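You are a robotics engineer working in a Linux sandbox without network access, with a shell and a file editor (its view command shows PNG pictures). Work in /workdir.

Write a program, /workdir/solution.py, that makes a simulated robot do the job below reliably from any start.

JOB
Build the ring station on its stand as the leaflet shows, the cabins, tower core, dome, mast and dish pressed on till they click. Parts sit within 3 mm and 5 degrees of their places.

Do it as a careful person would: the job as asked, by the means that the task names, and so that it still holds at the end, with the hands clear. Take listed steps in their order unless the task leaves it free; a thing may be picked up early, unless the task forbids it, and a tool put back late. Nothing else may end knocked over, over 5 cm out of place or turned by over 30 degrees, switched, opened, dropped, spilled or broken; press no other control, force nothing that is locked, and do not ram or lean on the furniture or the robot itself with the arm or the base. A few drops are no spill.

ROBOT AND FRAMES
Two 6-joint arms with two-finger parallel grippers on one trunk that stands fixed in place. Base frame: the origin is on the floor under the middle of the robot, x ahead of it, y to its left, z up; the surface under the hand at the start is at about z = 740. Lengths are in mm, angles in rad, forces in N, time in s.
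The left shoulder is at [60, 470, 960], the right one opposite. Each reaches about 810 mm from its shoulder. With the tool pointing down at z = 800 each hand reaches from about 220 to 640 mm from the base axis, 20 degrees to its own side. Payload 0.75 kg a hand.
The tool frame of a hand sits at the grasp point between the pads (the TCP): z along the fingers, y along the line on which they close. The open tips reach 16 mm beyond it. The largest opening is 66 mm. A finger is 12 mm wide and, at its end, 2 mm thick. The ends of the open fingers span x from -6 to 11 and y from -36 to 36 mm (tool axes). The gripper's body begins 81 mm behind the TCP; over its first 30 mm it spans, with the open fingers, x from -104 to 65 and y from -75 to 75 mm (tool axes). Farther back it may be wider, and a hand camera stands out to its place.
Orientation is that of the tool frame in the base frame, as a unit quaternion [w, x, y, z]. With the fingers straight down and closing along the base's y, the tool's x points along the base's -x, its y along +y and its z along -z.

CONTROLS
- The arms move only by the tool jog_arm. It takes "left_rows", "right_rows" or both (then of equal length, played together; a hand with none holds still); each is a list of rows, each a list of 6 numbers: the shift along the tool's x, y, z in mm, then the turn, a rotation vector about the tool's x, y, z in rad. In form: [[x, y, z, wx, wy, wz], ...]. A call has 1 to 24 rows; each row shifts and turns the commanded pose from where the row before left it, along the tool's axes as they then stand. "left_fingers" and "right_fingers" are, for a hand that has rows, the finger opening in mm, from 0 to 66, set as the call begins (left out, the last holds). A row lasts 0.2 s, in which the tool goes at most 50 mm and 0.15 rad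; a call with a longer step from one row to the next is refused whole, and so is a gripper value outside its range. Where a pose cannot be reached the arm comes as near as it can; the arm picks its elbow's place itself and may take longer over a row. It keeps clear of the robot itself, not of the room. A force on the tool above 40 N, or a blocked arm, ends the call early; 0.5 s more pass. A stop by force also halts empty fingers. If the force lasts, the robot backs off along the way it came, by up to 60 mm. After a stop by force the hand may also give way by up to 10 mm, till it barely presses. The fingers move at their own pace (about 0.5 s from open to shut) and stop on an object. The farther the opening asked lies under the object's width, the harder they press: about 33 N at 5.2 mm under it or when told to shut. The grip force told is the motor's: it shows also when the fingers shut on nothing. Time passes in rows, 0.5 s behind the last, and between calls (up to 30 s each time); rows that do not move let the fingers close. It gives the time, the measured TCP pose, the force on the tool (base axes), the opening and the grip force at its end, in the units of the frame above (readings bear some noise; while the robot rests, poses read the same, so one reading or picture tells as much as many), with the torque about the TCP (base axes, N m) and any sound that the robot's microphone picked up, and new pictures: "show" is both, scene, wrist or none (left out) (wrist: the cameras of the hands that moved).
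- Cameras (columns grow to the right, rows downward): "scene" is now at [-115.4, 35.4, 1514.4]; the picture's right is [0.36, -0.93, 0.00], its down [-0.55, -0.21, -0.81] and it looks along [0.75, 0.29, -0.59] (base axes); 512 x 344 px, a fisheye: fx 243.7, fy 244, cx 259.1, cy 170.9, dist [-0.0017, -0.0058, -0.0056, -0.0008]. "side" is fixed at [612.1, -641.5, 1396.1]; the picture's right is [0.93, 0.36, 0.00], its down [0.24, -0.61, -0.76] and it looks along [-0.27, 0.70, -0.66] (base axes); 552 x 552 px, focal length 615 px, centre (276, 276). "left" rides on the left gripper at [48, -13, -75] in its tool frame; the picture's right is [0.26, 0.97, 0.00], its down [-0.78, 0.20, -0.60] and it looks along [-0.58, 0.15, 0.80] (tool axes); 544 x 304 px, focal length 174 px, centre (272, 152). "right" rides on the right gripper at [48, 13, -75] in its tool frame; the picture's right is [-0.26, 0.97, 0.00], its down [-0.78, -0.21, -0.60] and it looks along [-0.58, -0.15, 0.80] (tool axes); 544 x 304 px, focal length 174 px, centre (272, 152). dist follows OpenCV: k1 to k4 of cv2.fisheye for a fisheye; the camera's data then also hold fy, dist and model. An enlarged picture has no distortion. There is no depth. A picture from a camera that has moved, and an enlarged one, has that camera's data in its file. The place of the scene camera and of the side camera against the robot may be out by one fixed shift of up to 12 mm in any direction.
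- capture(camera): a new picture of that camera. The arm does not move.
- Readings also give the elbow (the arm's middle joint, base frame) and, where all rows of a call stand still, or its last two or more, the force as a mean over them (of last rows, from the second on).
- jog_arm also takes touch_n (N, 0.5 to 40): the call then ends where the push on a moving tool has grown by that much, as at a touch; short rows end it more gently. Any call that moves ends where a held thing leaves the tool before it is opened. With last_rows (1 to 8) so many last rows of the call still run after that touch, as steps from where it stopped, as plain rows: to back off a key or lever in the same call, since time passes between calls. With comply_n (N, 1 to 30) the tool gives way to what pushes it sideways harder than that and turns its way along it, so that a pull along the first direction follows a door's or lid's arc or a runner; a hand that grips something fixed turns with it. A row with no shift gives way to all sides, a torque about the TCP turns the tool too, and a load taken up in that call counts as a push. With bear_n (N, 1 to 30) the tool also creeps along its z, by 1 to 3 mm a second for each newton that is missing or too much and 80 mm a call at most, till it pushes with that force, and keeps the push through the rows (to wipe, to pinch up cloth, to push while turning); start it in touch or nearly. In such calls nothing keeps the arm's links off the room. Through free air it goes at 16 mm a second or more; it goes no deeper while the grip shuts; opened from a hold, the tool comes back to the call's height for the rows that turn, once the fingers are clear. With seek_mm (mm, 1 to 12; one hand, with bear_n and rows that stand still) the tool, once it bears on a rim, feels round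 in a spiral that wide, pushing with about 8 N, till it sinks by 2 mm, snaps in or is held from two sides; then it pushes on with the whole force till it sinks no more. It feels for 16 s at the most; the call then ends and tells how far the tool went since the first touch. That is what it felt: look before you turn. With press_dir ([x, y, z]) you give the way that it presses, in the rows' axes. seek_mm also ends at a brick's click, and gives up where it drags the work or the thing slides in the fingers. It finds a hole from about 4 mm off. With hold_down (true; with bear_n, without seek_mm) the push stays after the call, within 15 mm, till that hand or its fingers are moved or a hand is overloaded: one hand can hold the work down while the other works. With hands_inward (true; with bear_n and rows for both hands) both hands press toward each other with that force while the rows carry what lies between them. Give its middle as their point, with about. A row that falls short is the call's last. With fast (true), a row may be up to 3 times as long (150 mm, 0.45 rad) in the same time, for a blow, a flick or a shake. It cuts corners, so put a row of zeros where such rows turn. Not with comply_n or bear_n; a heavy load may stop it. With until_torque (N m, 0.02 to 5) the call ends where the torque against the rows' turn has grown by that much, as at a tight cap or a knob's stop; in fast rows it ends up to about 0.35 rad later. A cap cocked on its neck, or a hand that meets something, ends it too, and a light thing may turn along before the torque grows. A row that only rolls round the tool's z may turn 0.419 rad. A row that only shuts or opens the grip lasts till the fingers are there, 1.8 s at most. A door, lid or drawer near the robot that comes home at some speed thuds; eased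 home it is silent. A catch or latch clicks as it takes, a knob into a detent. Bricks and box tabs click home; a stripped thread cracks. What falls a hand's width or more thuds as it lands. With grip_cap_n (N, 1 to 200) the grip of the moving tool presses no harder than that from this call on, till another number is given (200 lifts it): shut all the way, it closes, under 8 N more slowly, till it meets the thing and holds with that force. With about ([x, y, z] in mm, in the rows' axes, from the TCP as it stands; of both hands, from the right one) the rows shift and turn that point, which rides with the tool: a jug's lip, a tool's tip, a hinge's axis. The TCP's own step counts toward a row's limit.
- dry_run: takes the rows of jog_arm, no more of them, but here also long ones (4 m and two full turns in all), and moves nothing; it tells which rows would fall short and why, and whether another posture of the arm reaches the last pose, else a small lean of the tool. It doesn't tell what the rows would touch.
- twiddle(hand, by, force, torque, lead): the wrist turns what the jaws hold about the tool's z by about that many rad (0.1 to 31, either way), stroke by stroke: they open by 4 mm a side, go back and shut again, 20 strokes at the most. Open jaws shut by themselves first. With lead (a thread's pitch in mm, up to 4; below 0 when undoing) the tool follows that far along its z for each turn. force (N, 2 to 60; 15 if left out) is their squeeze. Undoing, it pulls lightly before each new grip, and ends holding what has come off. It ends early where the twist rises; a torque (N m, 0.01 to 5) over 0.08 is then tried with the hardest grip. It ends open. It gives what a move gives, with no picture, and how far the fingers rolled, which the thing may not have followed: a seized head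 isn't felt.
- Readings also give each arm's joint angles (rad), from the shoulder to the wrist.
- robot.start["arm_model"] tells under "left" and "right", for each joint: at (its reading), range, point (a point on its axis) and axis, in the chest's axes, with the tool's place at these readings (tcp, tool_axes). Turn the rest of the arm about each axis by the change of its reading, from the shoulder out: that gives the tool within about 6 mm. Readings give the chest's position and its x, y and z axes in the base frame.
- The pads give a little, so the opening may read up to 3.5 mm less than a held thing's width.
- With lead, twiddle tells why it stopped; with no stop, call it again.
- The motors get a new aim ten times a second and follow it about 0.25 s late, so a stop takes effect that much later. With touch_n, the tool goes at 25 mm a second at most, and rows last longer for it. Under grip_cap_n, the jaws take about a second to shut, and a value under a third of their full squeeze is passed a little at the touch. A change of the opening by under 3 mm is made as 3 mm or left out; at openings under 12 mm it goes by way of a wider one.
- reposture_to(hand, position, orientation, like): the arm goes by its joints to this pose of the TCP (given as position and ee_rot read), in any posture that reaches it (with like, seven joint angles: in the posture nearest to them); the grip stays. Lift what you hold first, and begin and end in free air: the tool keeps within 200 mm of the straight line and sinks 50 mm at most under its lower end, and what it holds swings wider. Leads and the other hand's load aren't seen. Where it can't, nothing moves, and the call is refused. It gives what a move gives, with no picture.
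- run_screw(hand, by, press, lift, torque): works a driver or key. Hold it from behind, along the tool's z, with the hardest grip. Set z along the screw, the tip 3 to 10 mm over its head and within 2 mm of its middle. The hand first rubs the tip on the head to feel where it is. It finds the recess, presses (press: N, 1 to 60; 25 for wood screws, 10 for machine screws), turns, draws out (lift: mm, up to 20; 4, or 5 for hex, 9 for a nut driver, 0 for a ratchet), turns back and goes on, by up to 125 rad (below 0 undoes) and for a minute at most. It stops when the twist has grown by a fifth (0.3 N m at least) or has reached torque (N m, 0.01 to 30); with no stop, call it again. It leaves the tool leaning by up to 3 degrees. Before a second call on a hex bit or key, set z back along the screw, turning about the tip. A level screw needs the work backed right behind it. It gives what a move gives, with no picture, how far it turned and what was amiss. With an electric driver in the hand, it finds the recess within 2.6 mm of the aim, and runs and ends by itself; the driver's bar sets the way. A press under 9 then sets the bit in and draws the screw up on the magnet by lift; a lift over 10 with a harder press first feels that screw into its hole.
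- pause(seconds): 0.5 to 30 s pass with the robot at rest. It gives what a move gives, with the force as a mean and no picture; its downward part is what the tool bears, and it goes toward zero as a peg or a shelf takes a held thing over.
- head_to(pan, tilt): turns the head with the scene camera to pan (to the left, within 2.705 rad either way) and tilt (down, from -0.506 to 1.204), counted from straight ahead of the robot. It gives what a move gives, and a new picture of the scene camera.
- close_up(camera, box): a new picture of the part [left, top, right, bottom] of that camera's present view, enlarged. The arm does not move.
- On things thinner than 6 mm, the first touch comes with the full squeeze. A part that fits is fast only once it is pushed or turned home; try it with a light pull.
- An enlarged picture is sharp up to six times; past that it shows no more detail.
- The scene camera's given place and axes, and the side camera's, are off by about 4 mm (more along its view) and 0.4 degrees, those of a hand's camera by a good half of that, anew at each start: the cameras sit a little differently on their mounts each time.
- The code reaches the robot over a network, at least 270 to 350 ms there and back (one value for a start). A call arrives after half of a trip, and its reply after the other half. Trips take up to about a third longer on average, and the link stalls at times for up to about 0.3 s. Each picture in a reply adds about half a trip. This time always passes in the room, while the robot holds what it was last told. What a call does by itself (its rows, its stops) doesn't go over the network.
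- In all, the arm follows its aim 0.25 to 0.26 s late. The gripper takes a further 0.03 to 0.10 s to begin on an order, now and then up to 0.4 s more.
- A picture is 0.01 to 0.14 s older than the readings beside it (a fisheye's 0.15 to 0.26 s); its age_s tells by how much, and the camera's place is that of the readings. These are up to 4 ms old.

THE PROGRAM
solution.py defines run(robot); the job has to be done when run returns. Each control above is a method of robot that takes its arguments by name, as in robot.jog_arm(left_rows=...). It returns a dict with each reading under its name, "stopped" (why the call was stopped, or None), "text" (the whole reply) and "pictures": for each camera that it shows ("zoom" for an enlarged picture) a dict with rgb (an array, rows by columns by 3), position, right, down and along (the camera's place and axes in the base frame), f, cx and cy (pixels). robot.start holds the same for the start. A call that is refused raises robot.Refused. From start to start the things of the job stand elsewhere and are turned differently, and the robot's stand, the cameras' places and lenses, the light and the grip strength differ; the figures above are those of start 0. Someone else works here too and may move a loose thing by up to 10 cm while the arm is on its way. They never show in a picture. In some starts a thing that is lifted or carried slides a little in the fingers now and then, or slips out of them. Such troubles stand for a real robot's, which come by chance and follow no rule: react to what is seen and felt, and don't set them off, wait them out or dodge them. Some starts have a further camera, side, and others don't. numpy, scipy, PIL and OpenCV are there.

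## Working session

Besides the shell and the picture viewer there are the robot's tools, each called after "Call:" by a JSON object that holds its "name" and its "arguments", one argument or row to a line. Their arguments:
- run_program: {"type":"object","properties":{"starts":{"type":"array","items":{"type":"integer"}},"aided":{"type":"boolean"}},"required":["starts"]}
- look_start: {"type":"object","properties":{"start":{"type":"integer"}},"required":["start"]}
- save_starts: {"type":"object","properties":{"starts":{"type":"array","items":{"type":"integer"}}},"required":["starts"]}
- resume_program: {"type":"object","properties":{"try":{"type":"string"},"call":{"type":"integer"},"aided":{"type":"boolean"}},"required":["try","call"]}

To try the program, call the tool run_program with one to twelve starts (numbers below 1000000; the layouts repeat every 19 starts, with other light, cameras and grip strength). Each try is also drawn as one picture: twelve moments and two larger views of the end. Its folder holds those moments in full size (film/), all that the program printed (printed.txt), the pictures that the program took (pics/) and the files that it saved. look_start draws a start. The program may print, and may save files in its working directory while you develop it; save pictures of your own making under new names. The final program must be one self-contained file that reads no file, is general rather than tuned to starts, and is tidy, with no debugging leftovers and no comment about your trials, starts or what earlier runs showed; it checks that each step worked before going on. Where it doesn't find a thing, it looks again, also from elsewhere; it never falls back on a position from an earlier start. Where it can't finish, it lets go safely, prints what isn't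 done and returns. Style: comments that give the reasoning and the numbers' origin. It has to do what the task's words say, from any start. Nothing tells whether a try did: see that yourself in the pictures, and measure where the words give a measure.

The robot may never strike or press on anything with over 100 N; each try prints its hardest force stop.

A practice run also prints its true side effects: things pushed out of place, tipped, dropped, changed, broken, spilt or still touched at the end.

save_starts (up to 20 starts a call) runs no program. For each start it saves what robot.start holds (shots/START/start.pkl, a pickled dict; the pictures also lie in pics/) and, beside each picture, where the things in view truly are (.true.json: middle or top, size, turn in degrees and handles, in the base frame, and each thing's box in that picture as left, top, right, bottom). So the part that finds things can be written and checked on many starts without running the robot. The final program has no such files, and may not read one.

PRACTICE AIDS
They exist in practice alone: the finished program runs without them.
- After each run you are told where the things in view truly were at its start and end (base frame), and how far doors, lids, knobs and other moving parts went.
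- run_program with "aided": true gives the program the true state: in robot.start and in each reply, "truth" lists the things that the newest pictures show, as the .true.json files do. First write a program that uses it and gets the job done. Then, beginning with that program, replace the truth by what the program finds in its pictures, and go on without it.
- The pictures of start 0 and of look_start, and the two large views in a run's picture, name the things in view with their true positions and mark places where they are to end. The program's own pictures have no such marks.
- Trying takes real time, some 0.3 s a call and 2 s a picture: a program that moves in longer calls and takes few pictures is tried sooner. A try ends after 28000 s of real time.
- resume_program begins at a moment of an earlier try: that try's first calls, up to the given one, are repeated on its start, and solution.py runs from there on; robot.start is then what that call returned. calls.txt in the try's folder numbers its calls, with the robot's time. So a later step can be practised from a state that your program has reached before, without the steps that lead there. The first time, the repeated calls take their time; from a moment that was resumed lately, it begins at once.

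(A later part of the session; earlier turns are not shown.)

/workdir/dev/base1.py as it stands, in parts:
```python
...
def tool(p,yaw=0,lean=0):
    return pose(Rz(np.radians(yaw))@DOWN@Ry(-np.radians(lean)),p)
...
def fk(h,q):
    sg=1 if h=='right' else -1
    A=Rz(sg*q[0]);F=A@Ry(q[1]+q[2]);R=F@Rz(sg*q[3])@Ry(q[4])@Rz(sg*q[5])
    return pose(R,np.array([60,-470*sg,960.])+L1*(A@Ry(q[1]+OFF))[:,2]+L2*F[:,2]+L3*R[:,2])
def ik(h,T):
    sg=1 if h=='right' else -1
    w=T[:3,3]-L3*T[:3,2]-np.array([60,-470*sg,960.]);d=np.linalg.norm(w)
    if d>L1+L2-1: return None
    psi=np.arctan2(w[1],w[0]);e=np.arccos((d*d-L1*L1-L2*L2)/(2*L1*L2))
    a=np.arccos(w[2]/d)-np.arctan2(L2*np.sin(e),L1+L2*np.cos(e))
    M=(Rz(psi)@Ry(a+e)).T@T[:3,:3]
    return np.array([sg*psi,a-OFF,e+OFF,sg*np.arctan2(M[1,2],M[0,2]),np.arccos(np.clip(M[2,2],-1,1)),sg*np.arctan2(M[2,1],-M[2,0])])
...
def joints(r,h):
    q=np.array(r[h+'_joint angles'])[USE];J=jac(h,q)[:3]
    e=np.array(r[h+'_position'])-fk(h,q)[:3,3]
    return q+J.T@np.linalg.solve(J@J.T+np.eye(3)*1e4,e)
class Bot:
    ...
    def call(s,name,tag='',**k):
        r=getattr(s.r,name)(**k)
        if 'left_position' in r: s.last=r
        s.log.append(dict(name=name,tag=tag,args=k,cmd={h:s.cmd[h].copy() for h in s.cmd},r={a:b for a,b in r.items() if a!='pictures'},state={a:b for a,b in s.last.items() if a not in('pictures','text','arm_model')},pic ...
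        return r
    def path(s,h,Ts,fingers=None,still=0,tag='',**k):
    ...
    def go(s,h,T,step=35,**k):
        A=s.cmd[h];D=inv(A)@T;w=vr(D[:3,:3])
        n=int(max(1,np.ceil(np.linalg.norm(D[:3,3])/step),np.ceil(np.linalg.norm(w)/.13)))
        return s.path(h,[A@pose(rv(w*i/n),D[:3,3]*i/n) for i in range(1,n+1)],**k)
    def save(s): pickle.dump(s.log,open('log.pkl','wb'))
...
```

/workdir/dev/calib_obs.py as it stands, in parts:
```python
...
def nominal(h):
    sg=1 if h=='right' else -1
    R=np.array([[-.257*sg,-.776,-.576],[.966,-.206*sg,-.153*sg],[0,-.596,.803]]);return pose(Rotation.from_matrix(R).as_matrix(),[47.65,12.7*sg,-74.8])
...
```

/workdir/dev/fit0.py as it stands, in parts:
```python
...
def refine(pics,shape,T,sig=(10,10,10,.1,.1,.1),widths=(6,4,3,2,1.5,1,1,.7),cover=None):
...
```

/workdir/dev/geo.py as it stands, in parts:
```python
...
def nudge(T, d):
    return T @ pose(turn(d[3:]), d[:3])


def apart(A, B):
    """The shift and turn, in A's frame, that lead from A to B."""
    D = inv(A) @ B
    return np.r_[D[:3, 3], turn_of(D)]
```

```bash
cd /workdir/dev; cat > /tmp/b.py <<'EOF'
import sys,pickle;sys.path.insert(0,'/workdir/dev')
from calib_obs import *
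obs=pickle.load(open('/tmp/cobs.pkl','rb'))
for st,h in((8,'left'),(0,'right')):
  for o in obs:
    if (o['st'],o['h'])!=(st,h) or o['q']<.6: continue
    q=base1.joints(o['state'],h);d=apart(base1.fk(h,q)@nominal(h),o['pic'].read)
    T,qq,M=refine([o['pic']],MK['stand'](PAR['stand']),nudge(o['T'],np.array([1,1,1,.01,-.01,.01])),cover=o['cover'],widths=(6,5,4,3,3,2,2,1.5,1,1,1,1,.7,.7,.7,.7));e=apart(o['T'],T)
    if st==8 or np.abs(d[:3]).max()>.8: print(d[:3].round(1),np.degrees(d[3:]).round(1),'cmd',((q-base1.ik(h,o['cmd']))*1000).round(),'refit',e[:3].round(1),np.degrees(e[3:]).round(1),'%.2f'%qq)
EOF
python3 /tmp/b.py
```

```text
[ 0.4 -0.5  0.2] [-0.1  0.   0.1] cmd [ 6. -5.  8. -3. 10.  4.] refit [-0.  0. -0.] [ 0. -0. -0.] 0.76
[ 0.4 -0.1  0.2] [-0.1  0.   0.1] cmd [  1.  18.   3. -11.  -7.   5.] refit [ 1.5 -0.8 -1.2] [-1.  -1.3 -0.5] 0.79
[-0.4 -0.1  0. ] [-0.1 -0.1 -0. ] cmd [  1.  25. -15.   6.  10. -11.] refit [-0. -0.  0.] [-0.  0. -0.] 0.75
[ 0.4 -0.1  0.1] [-0.2  0.1  0. ] cmd [-1. -5.  4. -9.  2.  6.] refit [ 0.   0.  -0.1] [-0.  0.  0.] 0.81
[0.  0.2 0.4] [-0.2 -0.1 -0. ] cmd [ 2. -7.  6. -6.  3. -2.] refit [ 0.   0.1 -0.1] [ 0.1  0.  -0. ] 0.73
[ 0.5 -0.4  0. ] [-0.1  0.   0.1] cmd [-4. -4.  1.  2.  1.  1.] refit [ 0. -0. -0.] [-0.1 -0.  -0. ] 0.79
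[-0.3 -0.4 -0.2] [ 0. -0.  0.] cmd [ 2. -2. -6. -3.  5. -3.] refit [ 0. -0. -0.] [-0. -0.  0.] 0.81
[-0.1 -0.   0.3] [-0.1 -0.1 -0.1] cmd [ -1.  28. -13.   2.  13.   4.] refit [-0. -0.  0.] [-0.  0.  0.] 0.76
[-0.3 -0.2 -0. ] [-0.  -0.1 -0. ] cmd [ 0. -0. -5. -6.  7. -2.] refit [-0.  0. -0.] [0.  0.1 0. ] 0.76
[-0.1 -0.6 -0. ] [-0.1  0.1 -0. ] cmd [-3. 18. -0. -3. -1. 10.] refit [ 0.4  0.5 -0.6] [ 0.7 -1.3  1.4] 0.77
[-0.1 -0.4  0. ] [ 0. -0.  0.] cmd [ 2. -5.  3. -2.  2. -3.] refit [ 0. -0.  0.] [-0. -0. -0.] 0.76
[ 0.5 -0.5  0.1] [-0.1  0.1  0. ] cmd [-1. -3.  3.  1. -0.  3.] refit [-0.   0.1 -0. ] [ 0. -0. -0.] 0.75
[ 0.1 -0.1  0. ] [-0.1 -0.1 -0.1] cmd [-0. 22. -1. -7.  1.  1.] refit [0. 0. 0.] [ 0. -0.  0.] 0.79
[0.2 0.1 0.4] [-0.2 -0.  -0.1] cmd [-6. -3. 14.  1. -4.  1.] refit [-0.6 -1.4  1.3] [-0.6 -0.6 -0.4] 0.71
[-0.2 -0.4 -0.4] [0.  0.1 0. ] cmd [ 1. 22.  1. -0. -8. -4.] refit [-0.1 -0.  -0.1] [-0.6  0.6  0.7] 0.73
[ 0.3 -0.5 -0. ] [-0.   0.1  0. ] cmd [-0. 16.  5. -2. -5.  0.] refit [ 0. -0.  0.] [-0. -0.  0.] 0.77
[ 0.4 -0.7  0.4] [-0.1  0.1  0. ] cmd [-4. -4.  8. -0.  1.  2.] refit [-0.  0. -0.] [0. 0. 0.] 0.81
```

```bash
cd /workdir; cat dev/base1.py > solution.py; cat >> solution.py <<'EOF'
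def fish(c,p):
    d=np.array(p)-c['position'];x,y,z=d@c['right'],d@c['down'],d@c['along'];r=np.hypot(x,y);th=np.arctan2(r,z)
    th*=1+np.polyval(np.r_[c['dist'][::-1],0],th*th)
    return np.array([c['cx']+c['f']*th*x/r,c['cy']+c['fy']*th*y/r])
def run(robot):
    b=Bot(robot)
    st=int(os.getcwd().split('start')[-1])
    b.go('left',tool([200,520,1100]));b.go('right',tool([200,-560,1100]))
    c=b.call('head_to',pan=-.05,tilt=.9)['pictures']['scene']
    for x in(350,640):
        for y in(270,-60,-390):
            u,v=fish(c,[x,y,750]);w=52
            b.call('close_up',tag='survey',camera='scene',box=[u-w,v-w,u+w,v+w])
    if st==0:
        h='right';P=tool([420,-130,900]);b.go(h,P);q0=ik(h,P)
        for name,rows in(('zero',[[0]*6]*3),('tiny',[[0,0,.01,0,0,0]]+[[0]*6]*2),('tiny8',[[0,0,.01,0,0,0]]*8+[[0]*6]*2),('roll',[[0,0,0,0,0,.02],[0,0,0,0,0,-.02]]+[[0]*6]*2)):
            for i in range(7):
                r=b.call('jog_arm',right_rows=rows,show='none');print(name,((joints(r,h)-q0)*1000).round(1),r[h+'_position'],r[h+'_wrist_force'],r[h+'_wrist_torque'],file=open('n.txt','a'))
        b.go('right',tool([200,-560,1100]))
    b.save()
EOF
```

```text
(no output)
```

Call:
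{"name": "run_program", "arguments": {
  "starts": [0,1,2,3,4,5,6,7,8,9],
  "aided": true
}}

```text
start 0: the program ran to its end; ended at 71 s after 39 calls; force stops 0; side effects: none; picture: runs/007_start0/film.png
truly, at the start (base frame, mm): station stand middle [431.0, -8.0, 773.0], turned 87.0 degrees; ring segment middle [625.0, 283.0, 745.0], turned 60.0 degrees; cabin middle [546.0, 162.0, 754.0], turned -90.0 degrees; ring segment middle [492.0, 276.0, 750.0], turned -90.0 degrees; cabin middle [482.0, 162.0, 754.0], turned -90.0 degrees; ring segment middle [434.0, 276.0, 750.0], turned -90.0 degrees; cabin middle [418.0, 162.0, 754.0], turned -90.0 degrees; ring segment middle [376.0, 276.0, 750.0], turned -90.0 degrees; cabin middle [354.0, 162.0, 754.0], turned -90.0 degrees; deck ring middle [474.0, -258.0, 750.0], turned -21.0 degrees; solar panel middle [537.0, -187.0, 785.0], turned -88.0 degrees; solar panel middle [540.0, -277.0, 785.0], turned -88.0 degrees; tower core middle [487.0, -167.0, 759.0], turned -118.0 degrees; dome middle [402.0, -197.0, 756.0], turned 81.0 degrees; mast middle [417.0, -249.0, 751.0], turned -97.0 degrees; radar dish middle [344.0, -210.0, 754.0], turned -17.0 degrees
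truly, at the end (base frame, mm): station stand middle [431.0, -8.0, 773.0], turned 87.0 degrees; ring segment middle [625.0, 283.0, 745.0], turned 60.0 degrees; cabin middle [546.0, 162.0, 754.0], turned -90.0 degrees; ring segment middle [492.0, 276.0, 750.0], turned -90.0 degrees; cabin middle [482.0, 162.0, 754.0], turned -90.0 degrees; ring segment middle [434.0, 276.0, 750.0], turned -90.0 degrees; cabin middle [418.0, 162.0, 754.0], turned -90.0 degrees; ring segment middle [376.0, 276.0, 750.0], turned -90.0 degrees; cabin middle [354.0, 162.0, 754.0], turned -90.0 degrees; deck ring middle [474.0, -258.0, 750.0], turned -21.0 degrees; solar panel middle [537.0, -187.0, 785.0], turned -88.0 degrees; solar panel middle [540.0, -277.0, 785.0], turned -88.0 degrees; tower core middle [487.0, -167.0, 759.0], turned -118.0 degrees; dome middle [402.0, -197.0, 756.0], turned 81.0 degrees; mast middle [417.0, -249.0, 751.0], turned -97.0 degrees; radar dish middle [344.0, -210.0, 754.0], turned -17.0 degrees

start 1: the program ran to its end; ended at 12 s after 9 calls; force stops 0; side effects: none; picture: runs/007_start1/film.png
truly, at the start (base frame, mm): station stand middle [433.0, -14.0, 773.0], turned -100.0 degrees; ring segment middle [622.0, 231.0, 745.0], turned -81.0 degrees; cabin middle [535.0, 174.0, 754.0], turned -87.0 degrees; ring segment middle [477.0, 285.0, 750.0], turned -87.0 degrees; cabin middle [470.0, 184.0, 754.0], turned 172.0 degrees; ring segment middle [419.0, 283.0, 750.0], turned -87.0 degrees; cabin middle [407.0, 168.0, 754.0], turned -87.0 degrees; ring segment middle [331.0, 290.0, 750.0], turned 54.0 degrees; cabin middle [343.0, 165.0, 754.0], turned -87.0 degrees; deck ring middle [478.0, -290.0, 750.0], turned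 88.0 degrees; solar panel middle [546.0, -195.0, 785.0], turned -90.0 degrees; solar panel middle [546.0, -285.0, 785.0], turned -90.0 degrees; tower core middle [378.0, -162.0, 759.0], turned -106.0 degrees; dome middle [417.0, -217.0, 756.0], turned 64.0 degrees; mast middle [354.0, -180.0, 751.0], turned 171.0 degrees; radar dish middle [340.0, -316.0, 754.0], turned -173.0 degrees
truly, at the end (base frame, mm): station stand middle [433.0, -14.0, 773.0], turned -100.0 degrees; ring segment middle [622.0, 231.0, 745.0], turned -81.0 degrees; cabin middle [535.0, 174.0, 754.0], turned -87.0 degrees; ring segment middle [477.0, 285.0, 750.0], turned -87.0 degrees; cabin middle [470.0, 184.0, 754.0], turned 172.0 degrees; ring segment middle [419.0, 283.0, 750.0], turned -87.0 degrees; cabin middle [407.0, 168.0, 754.0], turned -87.0 degrees; ring segment middle [331.0, 290.0, 750.0], turned 54.0 degrees; cabin middle [343.0, 165.0, 754.0], turned -87.0 degrees; deck ring middle [478.0, -290.0, 750.0], turned 88.0 degrees; solar panel middle [546.0, -195.0, 785.0], turned -90.0 degrees; solar panel middle [546.0, -285.0, 785.0], turned -90.0 degrees; tower core middle [378.0, -162.0, 759.0], turned -106.0 degrees; dome middle [417.0, -217.0, 756.0], turned 64.0 degrees; mast middle [354.0, -180.0, 751.0], turned 171.0 degrees; radar dish middle [340.0, -316.0, 754.0], turned -173.0 degrees

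start 2: the program ran to its end; ended at 12 s after 9 calls; force stops 0; side effects: none; picture: runs/007_start2/film.png
truly, at the start (base frame, mm): station stand middle [506.0, -56.0, 773.0], turned -89.0 degrees; ring segment middle [665.0, 270.0, 745.0], turned 109.0 degrees; cabin middle [588.0, 127.0, 754.0], turned -90.0 degrees; ring segment middle [534.0, 241.0, 750.0], turned -90.0 degrees; cabin middle [524.0, 127.0, 754.0], turned -90.0 degrees; ring segment middle [476.0, 241.0, 750.0], turned -90.0 degrees; cabin middle [458.0, 145.0, 754.0], turned 95.0 degrees; ring segment middle [418.0, 240.0, 750.0], turned -90.0 degrees; cabin middle [383.0, 129.0, 754.0], turned -10.0 degrees; deck ring middle [515.0, -299.0, 750.0], turned 138.0 degrees; solar panel middle [596.0, -239.0, 785.0], turned -93.0 degrees; solar panel middle [591.0, -329.0, 785.0], turned -93.0 degrees; tower core middle [501.0, -207.0, 759.0], turned -123.0 degrees; dome middle [431.0, -216.0, 756.0], turned -93.0 degrees; mast middle [449.0, -329.0, 751.0], turned -76.0 degrees; radar dish middle [393.0, -337.0, 754.0], turned -8.0 degrees
truly, at the end (base frame, mm): station stand middle [506.0, -56.0, 773.0], turned -89.0 degrees; ring segment middle [665.0, 270.0, 745.0], turned 109.0 degrees; cabin middle [588.0, 127.0, 754.0], turned -90.0 degrees; ring segment middle [534.0, 241.0, 750.0], turned -90.0 degrees; cabin middle [524.0, 127.0, 754.0], turned -90.0 degrees; ring segment middle [476.0, 241.0, 750.0], turned -90.0 degrees; cabin middle [458.0, 145.0, 754.0], turned 95.0 degrees; ring segment middle [418.0, 240.0, 750.0], turned -90.0 degrees; cabin middle [383.0, 129.0, 754.0], turned -10.0 degrees; deck ring middle [515.0, -299.0, 750.0], turned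 138.0 degrees; solar panel middle [596.0, -239.0, 785.0], turned -93.0 degrees; solar panel middle [591.0, -329.0, 785.0], turned -93.0 degrees; tower core middle [501.0, -207.0, 759.0], turned -123.0 degrees; dome middle [431.0, -216.0, 756.0], turned -93.0 degrees; mast middle [449.0, -329.0, 751.0], turned -76.0 degrees; radar dish middle [393.0, -337.0, 754.0], turned -8.0 degrees

start 3: the program ran to its end; ended at 12 s after 9 calls; force stops 0; side effects: none; picture: runs/007_start3/film.png
truly, at the start (base frame, mm): station stand middle [368.0, -16.0, 773.0], turned 78.0 degrees; ring segment middle [578.0, 302.0, 745.0], turned -76.0 degrees; cabin middle [496.0, 162.0, 754.0], turned -90.0 degrees; ring segment middle [464.0, 290.0, 750.0], turned -72.0 degrees; cabin middle [432.0, 162.0, 754.0], turned -90.0 degrees; ring segment middle [384.0, 276.0, 750.0], turned -90.0 degrees; cabin middle [368.0, 162.0, 754.0], turned -90.0 degrees; ring segment middle [307.0, 314.0, 750.0], turned 49.0 degrees; cabin middle [304.0, 162.0, 754.0], turned -90.0 degrees; deck ring middle [420.0, -273.0, 750.0], turned -73.0 degrees; solar panel middle [491.0, -205.0, 785.0], turned -87.0 degrees; solar panel middle [496.0, -295.0, 785.0], turned -87.0 degrees; tower core middle [383.0, -185.0, 759.0], turned 61.0 degrees; dome middle [300.0, -340.0, 756.0], turned -66.0 degrees; mast middle [418.0, -217.0, 751.0], turned -139.0 degrees; radar dish middle [355.0, -272.0, 754.0], turned -73.0 degrees
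truly, at the end (base frame, mm): station stand middle [368.0, -16.0, 773.0], turned 78.0 degrees; ring segment middle [578.0, 302.0, 745.0], turned -76.0 degrees; cabin middle [496.0, 162.0, 754.0], turned -90.0 degrees; ring segment middle [464.0, 290.0, 750.0], turned -72.0 degrees; cabin middle [432.0, 162.0, 754.0], turned -90.0 degrees; ring segment middle [384.0, 276.0, 750.0], turned -90.0 degrees; cabin middle [368.0, 162.0, 754.0], turned -90.0 degrees; ring segment middle [307.0, 314.0, 750.0], turned 49.0 degrees; cabin middle [304.0, 162.0, 754.0], turned -90.0 degrees; deck ring middle [420.0, -273.0, 750.0], turned -73.0 degrees; solar panel middle [491.0, -205.0, 785.0], turned -87.0 degrees; solar panel middle [496.0, -295.0, 785.0], turned -87.0 degrees; tower core middle [383.0, -185.0, 759.0], turned 61.0 degrees; dome middle [300.0, -340.0, 756.0], turned -66.0 degrees; mast middle [418.0, -217.0, 751.0], turned -139.0 degrees; radar dish middle [355.0, -272.0, 754.0], turned -73.0 degrees

start 4: the program ran to its end; ended at 11 s after 9 calls; force stops 0; side effects: none; picture: runs/007_start4/film.png
truly, at the start (base frame, mm): station stand middle [402.0, -166.0, 773.0], turned 171.0 degrees; ring segment middle [590.0, 152.0, 745.0], turned -79.0 degrees; cabin middle [484.0, 9.0, 754.0], turned -92.0 degrees; ring segment middle [434.0, 125.0, 750.0], turned -92.0 degrees; cabin middle [420.0, 11.0, 754.0], turned -92.0 degrees; ring segment middle [376.0, 127.0, 750.0], turned -92.0 degrees; cabin middle [349.0, 32.0, 754.0], turned -47.0 degrees; ring segment middle [302.0, 142.0, 750.0], turned 102.0 degrees; cabin middle [292.0, 15.0, 754.0], turned -92.0 degrees; deck ring middle [412.0, -433.0, 750.0], turned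 -90.0 degrees; solar panel middle [487.0, -347.0, 785.0], turned -90.0 degrees; solar panel middle [486.0, -437.0, 785.0], turned -90.0 degrees; tower core middle [444.0, -365.0, 759.0], turned -23.0 degrees; dome middle [356.0, -338.0, 756.0], turned 3.0 degrees; mast middle [360.0, -378.0, 751.0], turned 152.0 degrees; radar dish middle [312.0, -479.0, 754.0], turned 80.0 degrees
truly, at the end (base frame, mm): station stand middle [402.0, -166.0, 773.0], turned 171.0 degrees; ring segment middle [590.0, 152.0, 745.0], turned -79.0 degrees; cabin middle [484.0, 9.0, 754.0], turned -92.0 degrees; ring segment middle [434.0, 125.0, 750.0], turned -92.0 degrees; cabin middle [420.0, 11.0, 754.0], turned -92.0 degrees; ring segment middle [376.0, 127.0, 750.0], turned -92.0 degrees; cabin middle [349.0, 32.0, 754.0], turned -47.0 degrees; ring segment middle [302.0, 142.0, 750.0], turned 102.0 degrees; cabin middle [292.0, 15.0, 754.0], turned -92.0 degrees; deck ring middle [412.0, -433.0, 750.0], turned -90.0 degrees; solar panel middle [487.0, -347.0, 785.0], turned -90.0 degrees; solar panel middle [486.0, -437.0, 785.0], turned -90.0 degrees; tower core middle [444.0, -365.0, 759.0], turned -23.0 degrees; dome middle [356.0, -338.0, 756.0], turned 3.0 degrees; mast middle [360.0, -378.0, 751.0], turned 152.0 degrees; radar dish middle [312.0, -479.0, 754.0], turned 80.0 degrees

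start 5: the program ran to its end; ended at 11 s after 9 calls; force stops 0; side effects: none; picture: runs/007_start5/film.png
truly, at the start (base frame, mm): station stand middle [526.0, -150.0, 773.0], turned 89.0 degrees; ring segment middle [662.0, 128.0, 745.0], turned 22.0 degrees; cabin middle [530.0, 35.0, 754.0], turned -6.0 degrees; ring segment middle [492.0, 126.0, 750.0], turned -90.0 degrees; cabin middle [482.0, 12.0, 754.0], turned -90.0 degrees; ring segment middle [434.0, 126.0, 750.0], turned -90.0 degrees; cabin middle [421.0, -6.0, 754.0], turned -78.0 degrees; ring segment middle [376.0, 126.0, 750.0], turned -90.0 degrees; cabin middle [326.0, 15.0, 754.0], turned 175.0 degrees; deck ring middle [448.0, -418.0, 750.0], turned -137.0 degrees; solar panel middle [543.0, -354.0, 785.0], turned -90.0 degrees; solar panel middle [543.0, -444.0, 785.0], turned -90.0 degrees; tower core middle [506.0, -330.0, 759.0], turned -30.0 degrees; dome middle [401.0, -338.0, 756.0], turned -17.0 degrees; mast middle [319.0, -287.0, 746.0], turned 96.0 degrees; radar dish middle [345.0, -477.0, 754.0], turned -149.0 degrees
truly, at the end (base frame, mm): station stand middle [526.0, -150.0, 773.0], turned 89.0 degrees; ring segment middle [662.0, 128.0, 745.0], turned 22.0 degrees; cabin middle [530.0, 35.0, 754.0], turned -6.0 degrees; ring segment middle [492.0, 126.0, 750.0], turned -90.0 degrees; cabin middle [482.0, 12.0, 754.0], turned -90.0 degrees; ring segment middle [434.0, 126.0, 750.0], turned -90.0 degrees; cabin middle [421.0, -6.0, 754.0], turned -78.0 degrees; ring segment middle [376.0, 126.0, 750.0], turned -90.0 degrees; cabin middle [326.0, 15.0, 754.0], turned 175.0 degrees; deck ring middle [448.0, -418.0, 750.0], turned -137.0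 degrees; solar panel middle [543.0, -354.0, 785.0], turned -90.0 degrees; solar panel middle [543.0, -444.0, 785.0], turned -90.0 degrees; tower core middle [506.0, -330.0, 759.0], turned -30.0 degrees; dome middle [401.0, -338.0, 756.0], turned -17.0 degrees; mast middle [319.0, -287.0, 746.0], turned 96.0 degrees; radar dish middle [345.0, -477.0, 754.0], turned -149.0 degrees

start 6: the program ran to its end; ended at 11 s after 9 calls; force stops 0; side effects: none; picture: runs/007_start6/film.png
truly, at the start (base frame, mm): station stand middle [420.0, -66.0, 773.0], turned -179.0 degrees; ring segment middle [550.0, 226.0, 750.0], turned -90.0 degrees; cabin middle [546.0, 112.0, 754.0], turned -90.0 degrees; ring segment middle [492.0, 226.0, 750.0], turned -90.0 degrees; cabin middle [475.0, 96.0, 754.0], turned 79.0 degrees; ring segment middle [434.0, 226.0, 750.0], turned -90.0 degrees; cabin middle [418.0, 112.0, 754.0], turned -90.0 degrees; ring segment middle [376.0, 226.0, 750.0], turned -90.0 degrees; cabin middle [354.0, 112.0, 754.0], turned -90.0 degrees; deck ring middle [472.0, -332.0, 750.0], turned -90.0 degrees; solar panel middle [546.0, -245.0, 785.0], turned -90.0 degrees; solar panel middle [546.0, -335.0, 785.0], turned -90.0 degrees; tower core middle [481.0, -210.0, 759.0], turned -18.0 degrees; dome middle [400.0, -248.0, 756.0], turned -9.0 degrees; mast middle [564.0, -173.0, 746.0], turned 88.0 degrees; radar dish middle [347.0, -326.0, 754.0], turned 91.0 degrees
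truly, at the end (base frame, mm): station stand middle [420.0, -66.0, 773.0], turned -179.0 degrees; ring segment middle [550.0, 226.0, 750.0], turned -90.0 degrees; cabin middle [546.0, 112.0, 754.0], turned -90.0 degrees; ring segment middle [492.0, 226.0, 750.0], turned -90.0 degrees; cabin middle [475.0, 96.0, 754.0], turned 79.0 degrees; ring segment middle [434.0, 226.0, 750.0], turned -90.0 degrees; cabin middle [418.0, 112.0, 754.0], turned -90.0 degrees; ring segment middle [376.0, 226.0, 750.0], turned -90.0 degrees; cabin middle [354.0, 112.0, 754.0], turned -90.0 degrees; deck ring middle [472.0, -332.0, 750.0], turned -90.0 degrees; solar panel middle [546.0, -245.0, 785.0], turned -90.0 degrees; solar panel middle [546.0, -335.0, 785.0], turned -90.0 degrees; tower core middle [481.0, -210.0, 759.0], turned -18.0 degrees; dome middle [400.0, -248.0, 756.0], turned -9.0 degrees; mast middle [564.0, -173.0, 746.0], turned 88.0 degrees; radar dish middle [347.0, -326.0, 754.0], turned 91.0 degrees

start 7: the program ran to its end; ended at 12 s after 9 calls; force stops 0; side effects: none; picture: runs/007_start7/film.png
truly, at the start (base frame, mm): station stand middle [497.0, -64.0, 773.0], turned 172.0 degrees; ring segment middle [714.0, 265.0, 745.0], turned 50.0 degrees; cabin middle [596.0, 112.0, 754.0], turned -90.0 degrees; ring segment middle [581.0, 256.0, 750.0], turned 21.0 degrees; cabin middle [505.0, 92.0, 754.0], turned -93.0 degrees; ring segment middle [484.0, 226.0, 750.0], turned -90.0 degrees; cabin middle [556.0, 175.0, 754.0], turned -131.0 degrees; ring segment middle [426.0, 226.0, 750.0], turned -90.0 degrees; cabin middle [404.0, 112.0, 754.0], turned -90.0 degrees; deck ring middle [541.0, -303.0, 750.0], turned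 -73.0 degrees; solar panel middle [596.0, -245.0, 785.0], turned -90.0 degrees; solar panel middle [596.0, -335.0, 785.0], turned -90.0 degrees; tower core middle [548.0, -232.0, 760.0], turned 22.0 degrees; dome middle [435.0, -210.0, 756.0], turned 72.0 degrees; mast middle [620.0, -182.0, 751.0], turned 130.0 degrees; radar dish middle [360.0, -266.0, 749.0], turned -156.0 degrees
truly, at the end (base frame, mm): station stand middle [497.0, -64.0, 773.0], turned 172.0 degrees; ring segment middle [714.0, 265.0, 745.0], turned 50.0 degrees; cabin middle [596.0, 112.0, 754.0], turned -90.0 degrees; ring segment middle [581.0, 256.0, 750.0], turned 21.0 degrees; cabin middle [505.0, 92.0, 754.0], turned -93.0 degrees; ring segment middle [484.0, 226.0, 750.0], turned -90.0 degrees; cabin middle [556.0, 175.0, 754.0], turned -131.0 degrees; ring segment middle [426.0, 226.0, 750.0], turned -90.0 degrees; cabin middle [404.0, 112.0, 754.0], turned -90.0 degrees; deck ring middle [541.0, -303.0, 750.0], turned -73.0 degrees; solar panel middle [596.0, -245.0, 785.0], turned -90.0 degrees; solar panel middle [596.0, -335.0, 785.0], turned -90.0 degrees; tower core middle [548.0, -232.0, 760.0], turned 22.0 degrees; dome middle [435.0, -210.0, 756.0], turned 72.0 degrees; mast middle [620.0, -182.0, 751.0], turned 130.0 degrees; radar dish middle [360.0, -266.0, 749.0], turned -156.0 degrees

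start 8: the program ran to its end; ended at 12 s after 9 calls; force stops 0; side effects: none; picture: runs/007_start8/film.png
truly, at the start (base frame, mm): station stand middle [398.0, -57.0, 773.0], turned -97.0 degrees; ring segment middle [610.0, 261.0, 745.0], turned -104.0 degrees; cabin middle [496.0, 112.0, 754.0], turned -90.0 degrees; ring segment middle [442.0, 226.0, 750.0], turned -90.0 degrees; cabin middle [432.0, 112.0, 754.0], turned -90.0 degrees; ring segment middle [384.0, 226.0, 750.0], turned -90.0 degrees; cabin middle [368.0, 112.0, 754.0], turned -90.0 degrees; ring segment middle [326.0, 226.0, 750.0], turned -90.0 degrees; cabin middle [277.0, 136.0, 754.0], turned 11.0 degrees; deck ring middle [413.0, -337.0, 750.0], turned -88.0 degrees; solar panel middle [483.0, -247.0, 785.0], turned -88.0 degrees; solar panel middle [487.0, -337.0, 785.0], turned -88.0 degrees; tower core middle [371.0, -245.0, 759.0], turned 15.0 degrees; dome middle [356.0, -303.0, 756.0], turned -90.0 degrees; mast middle [307.0, -376.0, 751.0], turned -134.0 degrees; radar dish middle [441.0, -258.0, 754.0], turned -27.0 degrees
truly, at the end (base frame, mm): station stand middle [398.0, -57.0, 773.0], turned -97.0 degrees; ring segment middle [610.0, 261.0, 745.0], turned -104.0 degrees; cabin middle [496.0, 112.0, 754.0], turned -90.0 degrees; ring segment middle [442.0, 226.0, 750.0], turned -90.0 degrees; cabin middle [432.0, 112.0, 754.0], turned -90.0 degrees; ring segment middle [384.0, 226.0, 750.0], turned -90.0 degrees; cabin middle [368.0, 112.0, 754.0], turned -90.0 degrees; ring segment middle [326.0, 226.0, 750.0], turned -90.0 degrees; cabin middle [277.0, 136.0, 754.0], turned 11.0 degrees; deck ring middle [413.0, -337.0, 750.0],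 turned -88.0 degrees; solar panel middle [483.0, -247.0, 785.0], turned -88.0 degrees; solar panel middle [487.0, -337.0, 785.0], turned -88.0 degrees; tower core middle [371.0, -245.0, 759.0], turned 15.0 degrees; dome middle [356.0, -303.0, 756.0], turned -90.0 degrees; mast middle [307.0, -376.0, 751.0], turned -134.0 degrees; radar dish middle [441.0, -258.0, 754.0], turned -27.0 degrees

start 9: the program ran to its end; ended at 11 s after 9 calls; force stops 0; side effects: none; picture: runs/007_start9/film.png
truly, at the start (base frame, mm): station stand middle [423.0, -66.0, 773.0], turned -10.0 degrees; ring segment middle [634.0, 172.0, 745.0], turned 103.0 degrees; cabin middle [489.0, 126.0, 754.0], turned -91.0 degrees; ring segment middle [437.0, 241.0, 750.0], turned -91.0 degrees; cabin middle [425.0, 127.0, 754.0], turned -91.0 degrees; ring segment middle [379.0, 242.0, 750.0], turned -91.0 degrees; cabin middle [361.0, 128.0, 754.0], turned -91.0 degrees; ring segment middle [357.0, 347.0, 745.0], turned 169.0 degrees; cabin middle [276.0, 198.0, 754.0], turned -165.0 degrees; deck ring middle [433.0, -330.0, 750.0], turned -116.0 degrees; solar panel middle [496.0, -245.0, 785.0], turned -90.0 degrees; solar panel middle [496.0, -335.0, 785.0], turned -90.0 degrees; tower core middle [450.0, -236.0, 759.0], turned 157.0 degrees; dome middle [371.0, -224.0, 756.0], turned 138.0 degrees; mast middle [316.0, -221.0, 751.0], turned -13.0 degrees; radar dish middle [308.0, -344.0, 754.0], turned 180.0 degrees
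truly, at the end (base frame, mm): station stand middle [423.0, -66.0, 773.0], turned -10.0 degrees; ring segment middle [634.0, 172.0, 745.0], turned 103.0 degrees; cabin middle [489.0, 126.0, 754.0], turned -91.0 degrees; ring segment middle [437.0, 241.0, 750.0], turned -91.0 degrees; cabin middle [425.0, 127.0, 754.0], turned -91.0 degrees; ring segment middle [379.0, 242.0, 750.0], turned -91.0 degrees; cabin middle [361.0, 128.0, 754.0], turned -91.0 degrees; ring segment middle [357.0, 347.0, 745.0], turned 169.0 degrees; cabin middle [276.0, 198.0, 754.0], turned -165.0 degrees; deck ring middle [433.0, -330.0, 750.0], turned -116.0 degrees; solar panel middle [496.0, -245.0, 785.0], turned -90.0 degrees; solar panel middle [496.0, -335.0, 785.0], turned -90.0 degrees; tower core middle [450.0, -236.0, 759.0], turned 157.0 degrees; dome middle [371.0, -224.0, 756.0], turned 138.0 degrees; mast middle [316.0, -221.0, 751.0], turned -13.0 degrees; radar dish middle [308.0, -344.0, 754.0], turned 180.0 degrees
```

```bash
cd /workdir; ls; ls dev; cat solution.py; cat runs/007_start0/n.txt | head -60
```

```text
dev
mont.py
pics
runs
shots
showtruth.py
solution.py
start0
base0.py
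base1.py
calib_fit.py
calib_obs.py
collect.py
dims.py
fit0.py
geo.py
kin.py
models.py
import numpy as np, pickle, time, os
from scipy.spatial.transform import Rotation as Rot
np.set_printoptions(precision=2,suppress=True,linewidth=200)
def rv(v): return Rot.from_rotvec(v).as_matrix()
def vr(R): return Rot.from_matrix(R).as_rotvec()
def pose(R=np.eye(3),p=(0,0,0)):
    T=np.eye(4);T[:3,:3]=R;T[:3,3]=p;return T
inv=np.linalg.inv
DOWN=np.diag([-1.,1,-1])
USE=[0,1,3,4,5,6]
def Rz(a): c,s=np.cos(a),np.sin(a); return np.array([[c,-s,0],[s,c,0],[0,0,1.]])
def Ry(a): c,s=np.cos(a),np.sin(a); return np.array([[c,0,s],[0,1.,0],[-s,0,c]])
def tool(p,yaw=0,lean=0):
    return pose(Rz(np.radians(yaw))@DOWN@Ry(-np.radians(lean)),p)
L1=np.hypot(300,60);OFF=np.arctan2(60,300);L2=300.;L3=199.7
LO=np.array([-3.054,-1.815,0.2,-3.054,-1.83,-3.054]);HI=np.array([3.054,1.22,3.1,3.054,2.199,3.054])
def fk(h,q):
    sg=1 if h=='right' else -1
    A=Rz(sg*q[0]);F=A@Ry(q[1]+q[2]);R=F@Rz(sg*q[3])@Ry(q[4])@Rz(sg*q[5])
    return pose(R,np.array([60,-470*sg,960.])+L1*(A@Ry(q[1]+OFF))[:,2]+L2*F[:,2]+L3*R[:,2])
def ik(h,T):
    sg=1 if h=='right' else -1
    w=T[:3,3]-L3*T[:3,2]-np.array([60,-470*sg,960.]);d=np.linalg.norm(w)
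    if d>L1+L2-1: return None
    psi=np.arctan2(w[1],w[0]);e=np.arccos((d*d-L1*L1-L2*L2)/(2*L1*L2))
    a=np.arccos(w[2]/d)-np.arctan2(L2*np.sin(e),L1+L2*np.cos(e))
    M=(Rz(psi)@Ry(a+e)).T@T[:3,:3]
    return np.array([sg*psi,a-OFF,e+OFF,sg*np.arctan2(M[1,2],M[0,2]),np.arccos(np.clip(M[2,2],-1,1)),sg*np.arctan2(M[2,1],-M[2,0])])
def jac(h,q):
    T=fk(h,q);J=np.zeros((6,6))
    for i in range(6):
        d=np.zeros(6);d[i]=1e-5;U=fk(h,q+d);J[:,i]=np.r_[U[:3,3]-T[:3,3],vr(U[:3,:3]@T[:3,:3].T)]/1e-5
    return J
def read(r,h):
    q=r[h+'_ee_rot']; return pose(Rot.from_quat([*q[1:],q[0]]).as_matrix(),r[h+'_position'])
def joints(r,h):
    q=np.array(r[h+'_joint angles'])[USE];J=jac(h,q)[:3]
    e=np.array(r[h+'_position'])-fk(h,q)[:3,3]
    return q+J.T@np.linalg.solve(J@J.T+np.eye(3)*1e4,e)
class Bot:
    def __init__(s,robot):
        s.r=robot; s.last=robot.start; s.log=[]
        s.cmd={h:read(s.last,h) for h in('left','right')}
    def read(s,h): return read(s.last,h)
    def call(s,name,tag='',**k):
        r=getattr(s.r,name)(**k)
        if 'left_position' in r: s.last=r
        s.log.append(dict(name=name,tag=tag,args=k,cmd={h:s.cmd[h].copy() for h in s.cmd},r={a:b for a,b in r.items() if a!='pictures'},state={a:b for a,b in s.last.items() if a not in('pictures','text','arm_model')},pics=r.get('pictures',{})))
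        return r
    def path(s,h,Ts,fingers=None,still=0,tag='',**k):
        rows=[];P=s.cmd[h]
        for Q in Ts:
            d=inv(P)@Q;P=Q;rows.append([*map(float,d[:3,3]),*map(float,vr(d[:3,:3]))])
        rows+=[[0.]*6]*still
        s.cmd[h]=P.copy()
        while rows:
            a={h+'_rows':rows[:24]}; rows=rows[24:]
            if fingers is not None: a[h+'_fingers']=fingers
            r=s.call('jog_arm',tag=tag,show='none',**a,**k)
            if r['stopped']: print('STOP',r['stopped'])
        return r
    def go(s,h,T,step=35,**k):
        A=s.cmd[h];D=inv(A)@T;w=vr(D[:3,:3])
        n=int(max(1,np.ceil(np.linalg.norm(D[:3,3])/step),np.ceil(np.linalg.norm(w)/.13)))
        return s.path(h,[A@pose(rv(w*i/n),D[:3,3]*i/n) for i in range(1,n+1)],**k)
    def save(s): pickle.dump(s.log,open('log.pkl','wb'))
def project(c,p):
    d=np.array(p)-c['position'];z=d@c['along']
    return np.array([c['cx']+c['f']*(d@c['right'])/z,c['cy']+c['f']*(d@c['down'])/z]),z
def wristcam(h,T):
    sg=1 if h=='right' else -1
    C=np.array([[-.26*sg,.97,0],[-.78,-.205*sg,-.6],[-.58,-.15*sg,.8]]).T
    U,_,V=np.linalg.svd(C);M=T@pose(U@V,[48,13*sg,-75])
    return dict(position=M[:3,3],right=M[:3,0],down=M[:3,1],along=M[:3,2],f=174.2,cx=272,cy=152)
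def fish(c,p):
    d=np.array(p)-c['position'];x,y,z=d@c['right'],d@c['down'],d@c['along'];r=np.hypot(x,y);th=np.arctan2(r,z)
    th*=1+np.polyval(np.r_[c['dist'][::-1],0],th*th)
    return np.array([c['cx']+c['f']*th*x/r,c['cy']+c['fy']*th*y/r])
def run(robot):
    b=Bot(robot)
    st=int(os.getcwd().split('start')[-1])
    b.go('left',tool([200,520,1100]));b.go('right',tool([200,-560,1100]))
    c=b.call('head_to',pan=-.05,tilt=.9)['pictures']['scene']
    for x in(350,640):
        for y in(270,-60,-390):
            u,v=fish(c,[x,y,750]);w=52
            b.call('close_up',tag='survey',camera='scene',box=[u-w,v-w,u+w,v+w])
    if st==0:
        h='right';P=tool([420,-130,900]);b.go(h,P);q0=ik(h,P)
        for name,rows in(('zero',[[0]*6]*3),('tiny',[[0,0,.01,0,0,0]]+[[0]*6]*2),('tiny8',[[0,0,.01,0,0,0]]*8+[[0]*6]*2),('roll',[[0,0,0,0,0,.02],[0,0,0,0,0,-.02]]+[[0]*6]*2)):
            for i in range(7):
                r=b.call('jog_arm',right_rows=rows,show='none');print(name,((joints(r,h)-q0)*1000).round(1),r[h+'_position'],r[h+'_wrist_force'],r[h+'_wrist_torque'],file=open('n.txt','a'))
        b.go('right',tool([200,-560,1100]))
    b.save()
zero [-2.9  3.3  1.   5.  -4.4 -6.8] [420.6, -130.1, 898.1] [-4.9, -4.0, -1.1] [0.19, -0.06, -0.01]
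zero [-2.9  3.3  1.   5.  -4.4 -6.8] [420.6, -130.1, 898.1] [-4.6, -3.4, -0.5] [0.15, -0.08, -0.02]
zero [-2.9  4.1 -0.3  5.  -3.7 -6.8] [420.7, -130.0, 898.1] [-4.6, -3.6, 0.4] [0.15, -0.08, 0.0]
zero [-2.9  4.1 -0.3  5.  -3.7 -6.8] [420.7, -130.0, 898.1] [-3.8, -4.3, 0.8] [0.15, -0.09, -0.01]
zero [-2.9  4.4 -0.9  5.  -3.4 -6.8] [420.8, -129.9, 898.1] [-3.8, -4.0, 0.6] [0.1, -0.05, 0.01]
zero [-2.9  4.6 -0.9  5.  -3.5 -6.8] [420.8, -129.9, 898.0] [-3.4, -3.9, 1.4] [0.12, -0.05, -0.02]
zero [-2.6  4.6 -0.9  4.3 -3.5 -6.8] [420.8, -129.9, 898.0] [-3.1, -3.1, 0.2] [0.09, -0.04, -0.01]
tiny [-2.4  5.3 -1.8  4.4 -2.9 -6.8] [420.8, -129.8, 897.9] [-2.3, -3.3, 0.3] [0.1, -0.04, -0.01]
tiny [-2.4  5.6 -2.3  4.4 -2.5 -6.8] [420.8, -129.8, 897.9] [-3.5, -2.5, 1.1] [0.11, -0.06, 0.03]
tiny [-1.8  5.8 -2.2  2.6 -2.6 -6.8] [420.8, -129.8, 897.8] [-2.7, -2.2, 0.2] [0.09, 0.0, 0.0]
tiny [-1.8  5.8 -2.2  2.6 -2.6 -6.8] [420.8, -129.8, 897.8] [-2.3, -3.2, 0.4] [0.07, -0.05, 0.01]
tiny [-1.8  6.  -2.2  2.6 -2.6 -6.8] [420.8, -129.8, 897.7] [-1.1, -2.2, -0.7] [0.05, -0.02, -0.02]
tiny [-1.7  6.2 -2.3  2.7 -2.8 -6.8] [420.8, -129.7, 897.6] [-1.7, -2.4, 1.2] [0.03, -0.02, 0.0]
tiny [-1.7  6.2 -2.3  2.7 -2.8 -6.8] [420.8, -129.7, 897.6] [-2.2, -1.4, -0.1] [0.03, 0.0, -0.04]
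tiny8 [-1.2  6.4 -2.3  2.9 -2.9 -6.8] [420.6, -129.5, 897.5] [-1.8, -1.5, 0.4] [0.07, 0.0, -0.01]
tiny8 [-1.2  7.1 -2.7  2.9 -2.6 -6.8] [420.6, -129.5, 897.3] [-1.4, -1.2, 0.6] [0.04, -0.02, -0.02]
tiny8 [-1.2  7.3 -2.7  2.9 -2.7 -6.8] [420.6, -129.5, 897.2] [-0.9, -1.4, -0.5] [0.07, -0.02, 0.01]
tiny8 [-1.2  7.7 -3.   2.9 -2.4 -6.8] [420.6, -129.5, 897.1] [-0.9, -2.1, -0.3] [0.04, -0.01, 0.04]
tiny8 [-1.2  7.9 -3.   2.9 -2.4 -6.8] [420.6, -129.5, 897.0] [-1.8, -0.8, 0.0] [0.06, -0.05, 0.0]
tiny8 [-1.2  8.  -3.6  2.9 -2.9 -6.8] [420.8, -129.3, 897.1] [-0.7, -0.8, 0.2] [-0.01, 0.03, 0.0]
tiny8 [-1.2  8.2 -3.6  2.9 -3.  -6.8] [420.8, -129.3, 897.0] [-0.7, -1.1, 1.0] [0.1, 0.02, 0.0]
roll [-1.2  8.  -3.2  2.9 -3.4  0.2] [420.8, -129.3, 897.0] [2.0, 2.8, -0.2] [-0.06, 0.03, 0.0]
roll [-1.2  8.1 -3.8  2.9 -1.2  0.2] [420.6, -129.5, 897.1] [-3.4, -3.3, -2.5] [0.14, -0.19, -0.02]
roll [-1.2  7.9 -3.8  2.9 -1.1  0.2] [420.6, -129.5, 897.2] [1.5, 2.1, -0.8] [0.11, -0.1, -0.02]
roll [-1.1  8.1 -4.5  2.9  0.3  0.2] [420.5, -129.5, 897.3] [1.7, 1.3, -0.5] [0.11, -0.11, 0.0]
roll [-1.1  7.9 -4.5  2.9  0.4  0.2] [420.5, -129.5, 897.4] [1.7, 0.7, -0.7] [0.07, -0.06, -0.02]
roll [-1.1  7.4 -4.   2.9  1.   2.2] [420.3, -129.7, 897.5] [1.3, 0.8, -2.3] [0.18, -0.22, -0.01]
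roll [-1.1  7.3 -3.8  2.9  4.2  4.2] [419.8, -130.2, 897.5] [-2.3, -1.6, -2.4] [0.19, -0.18, 0.01]
```

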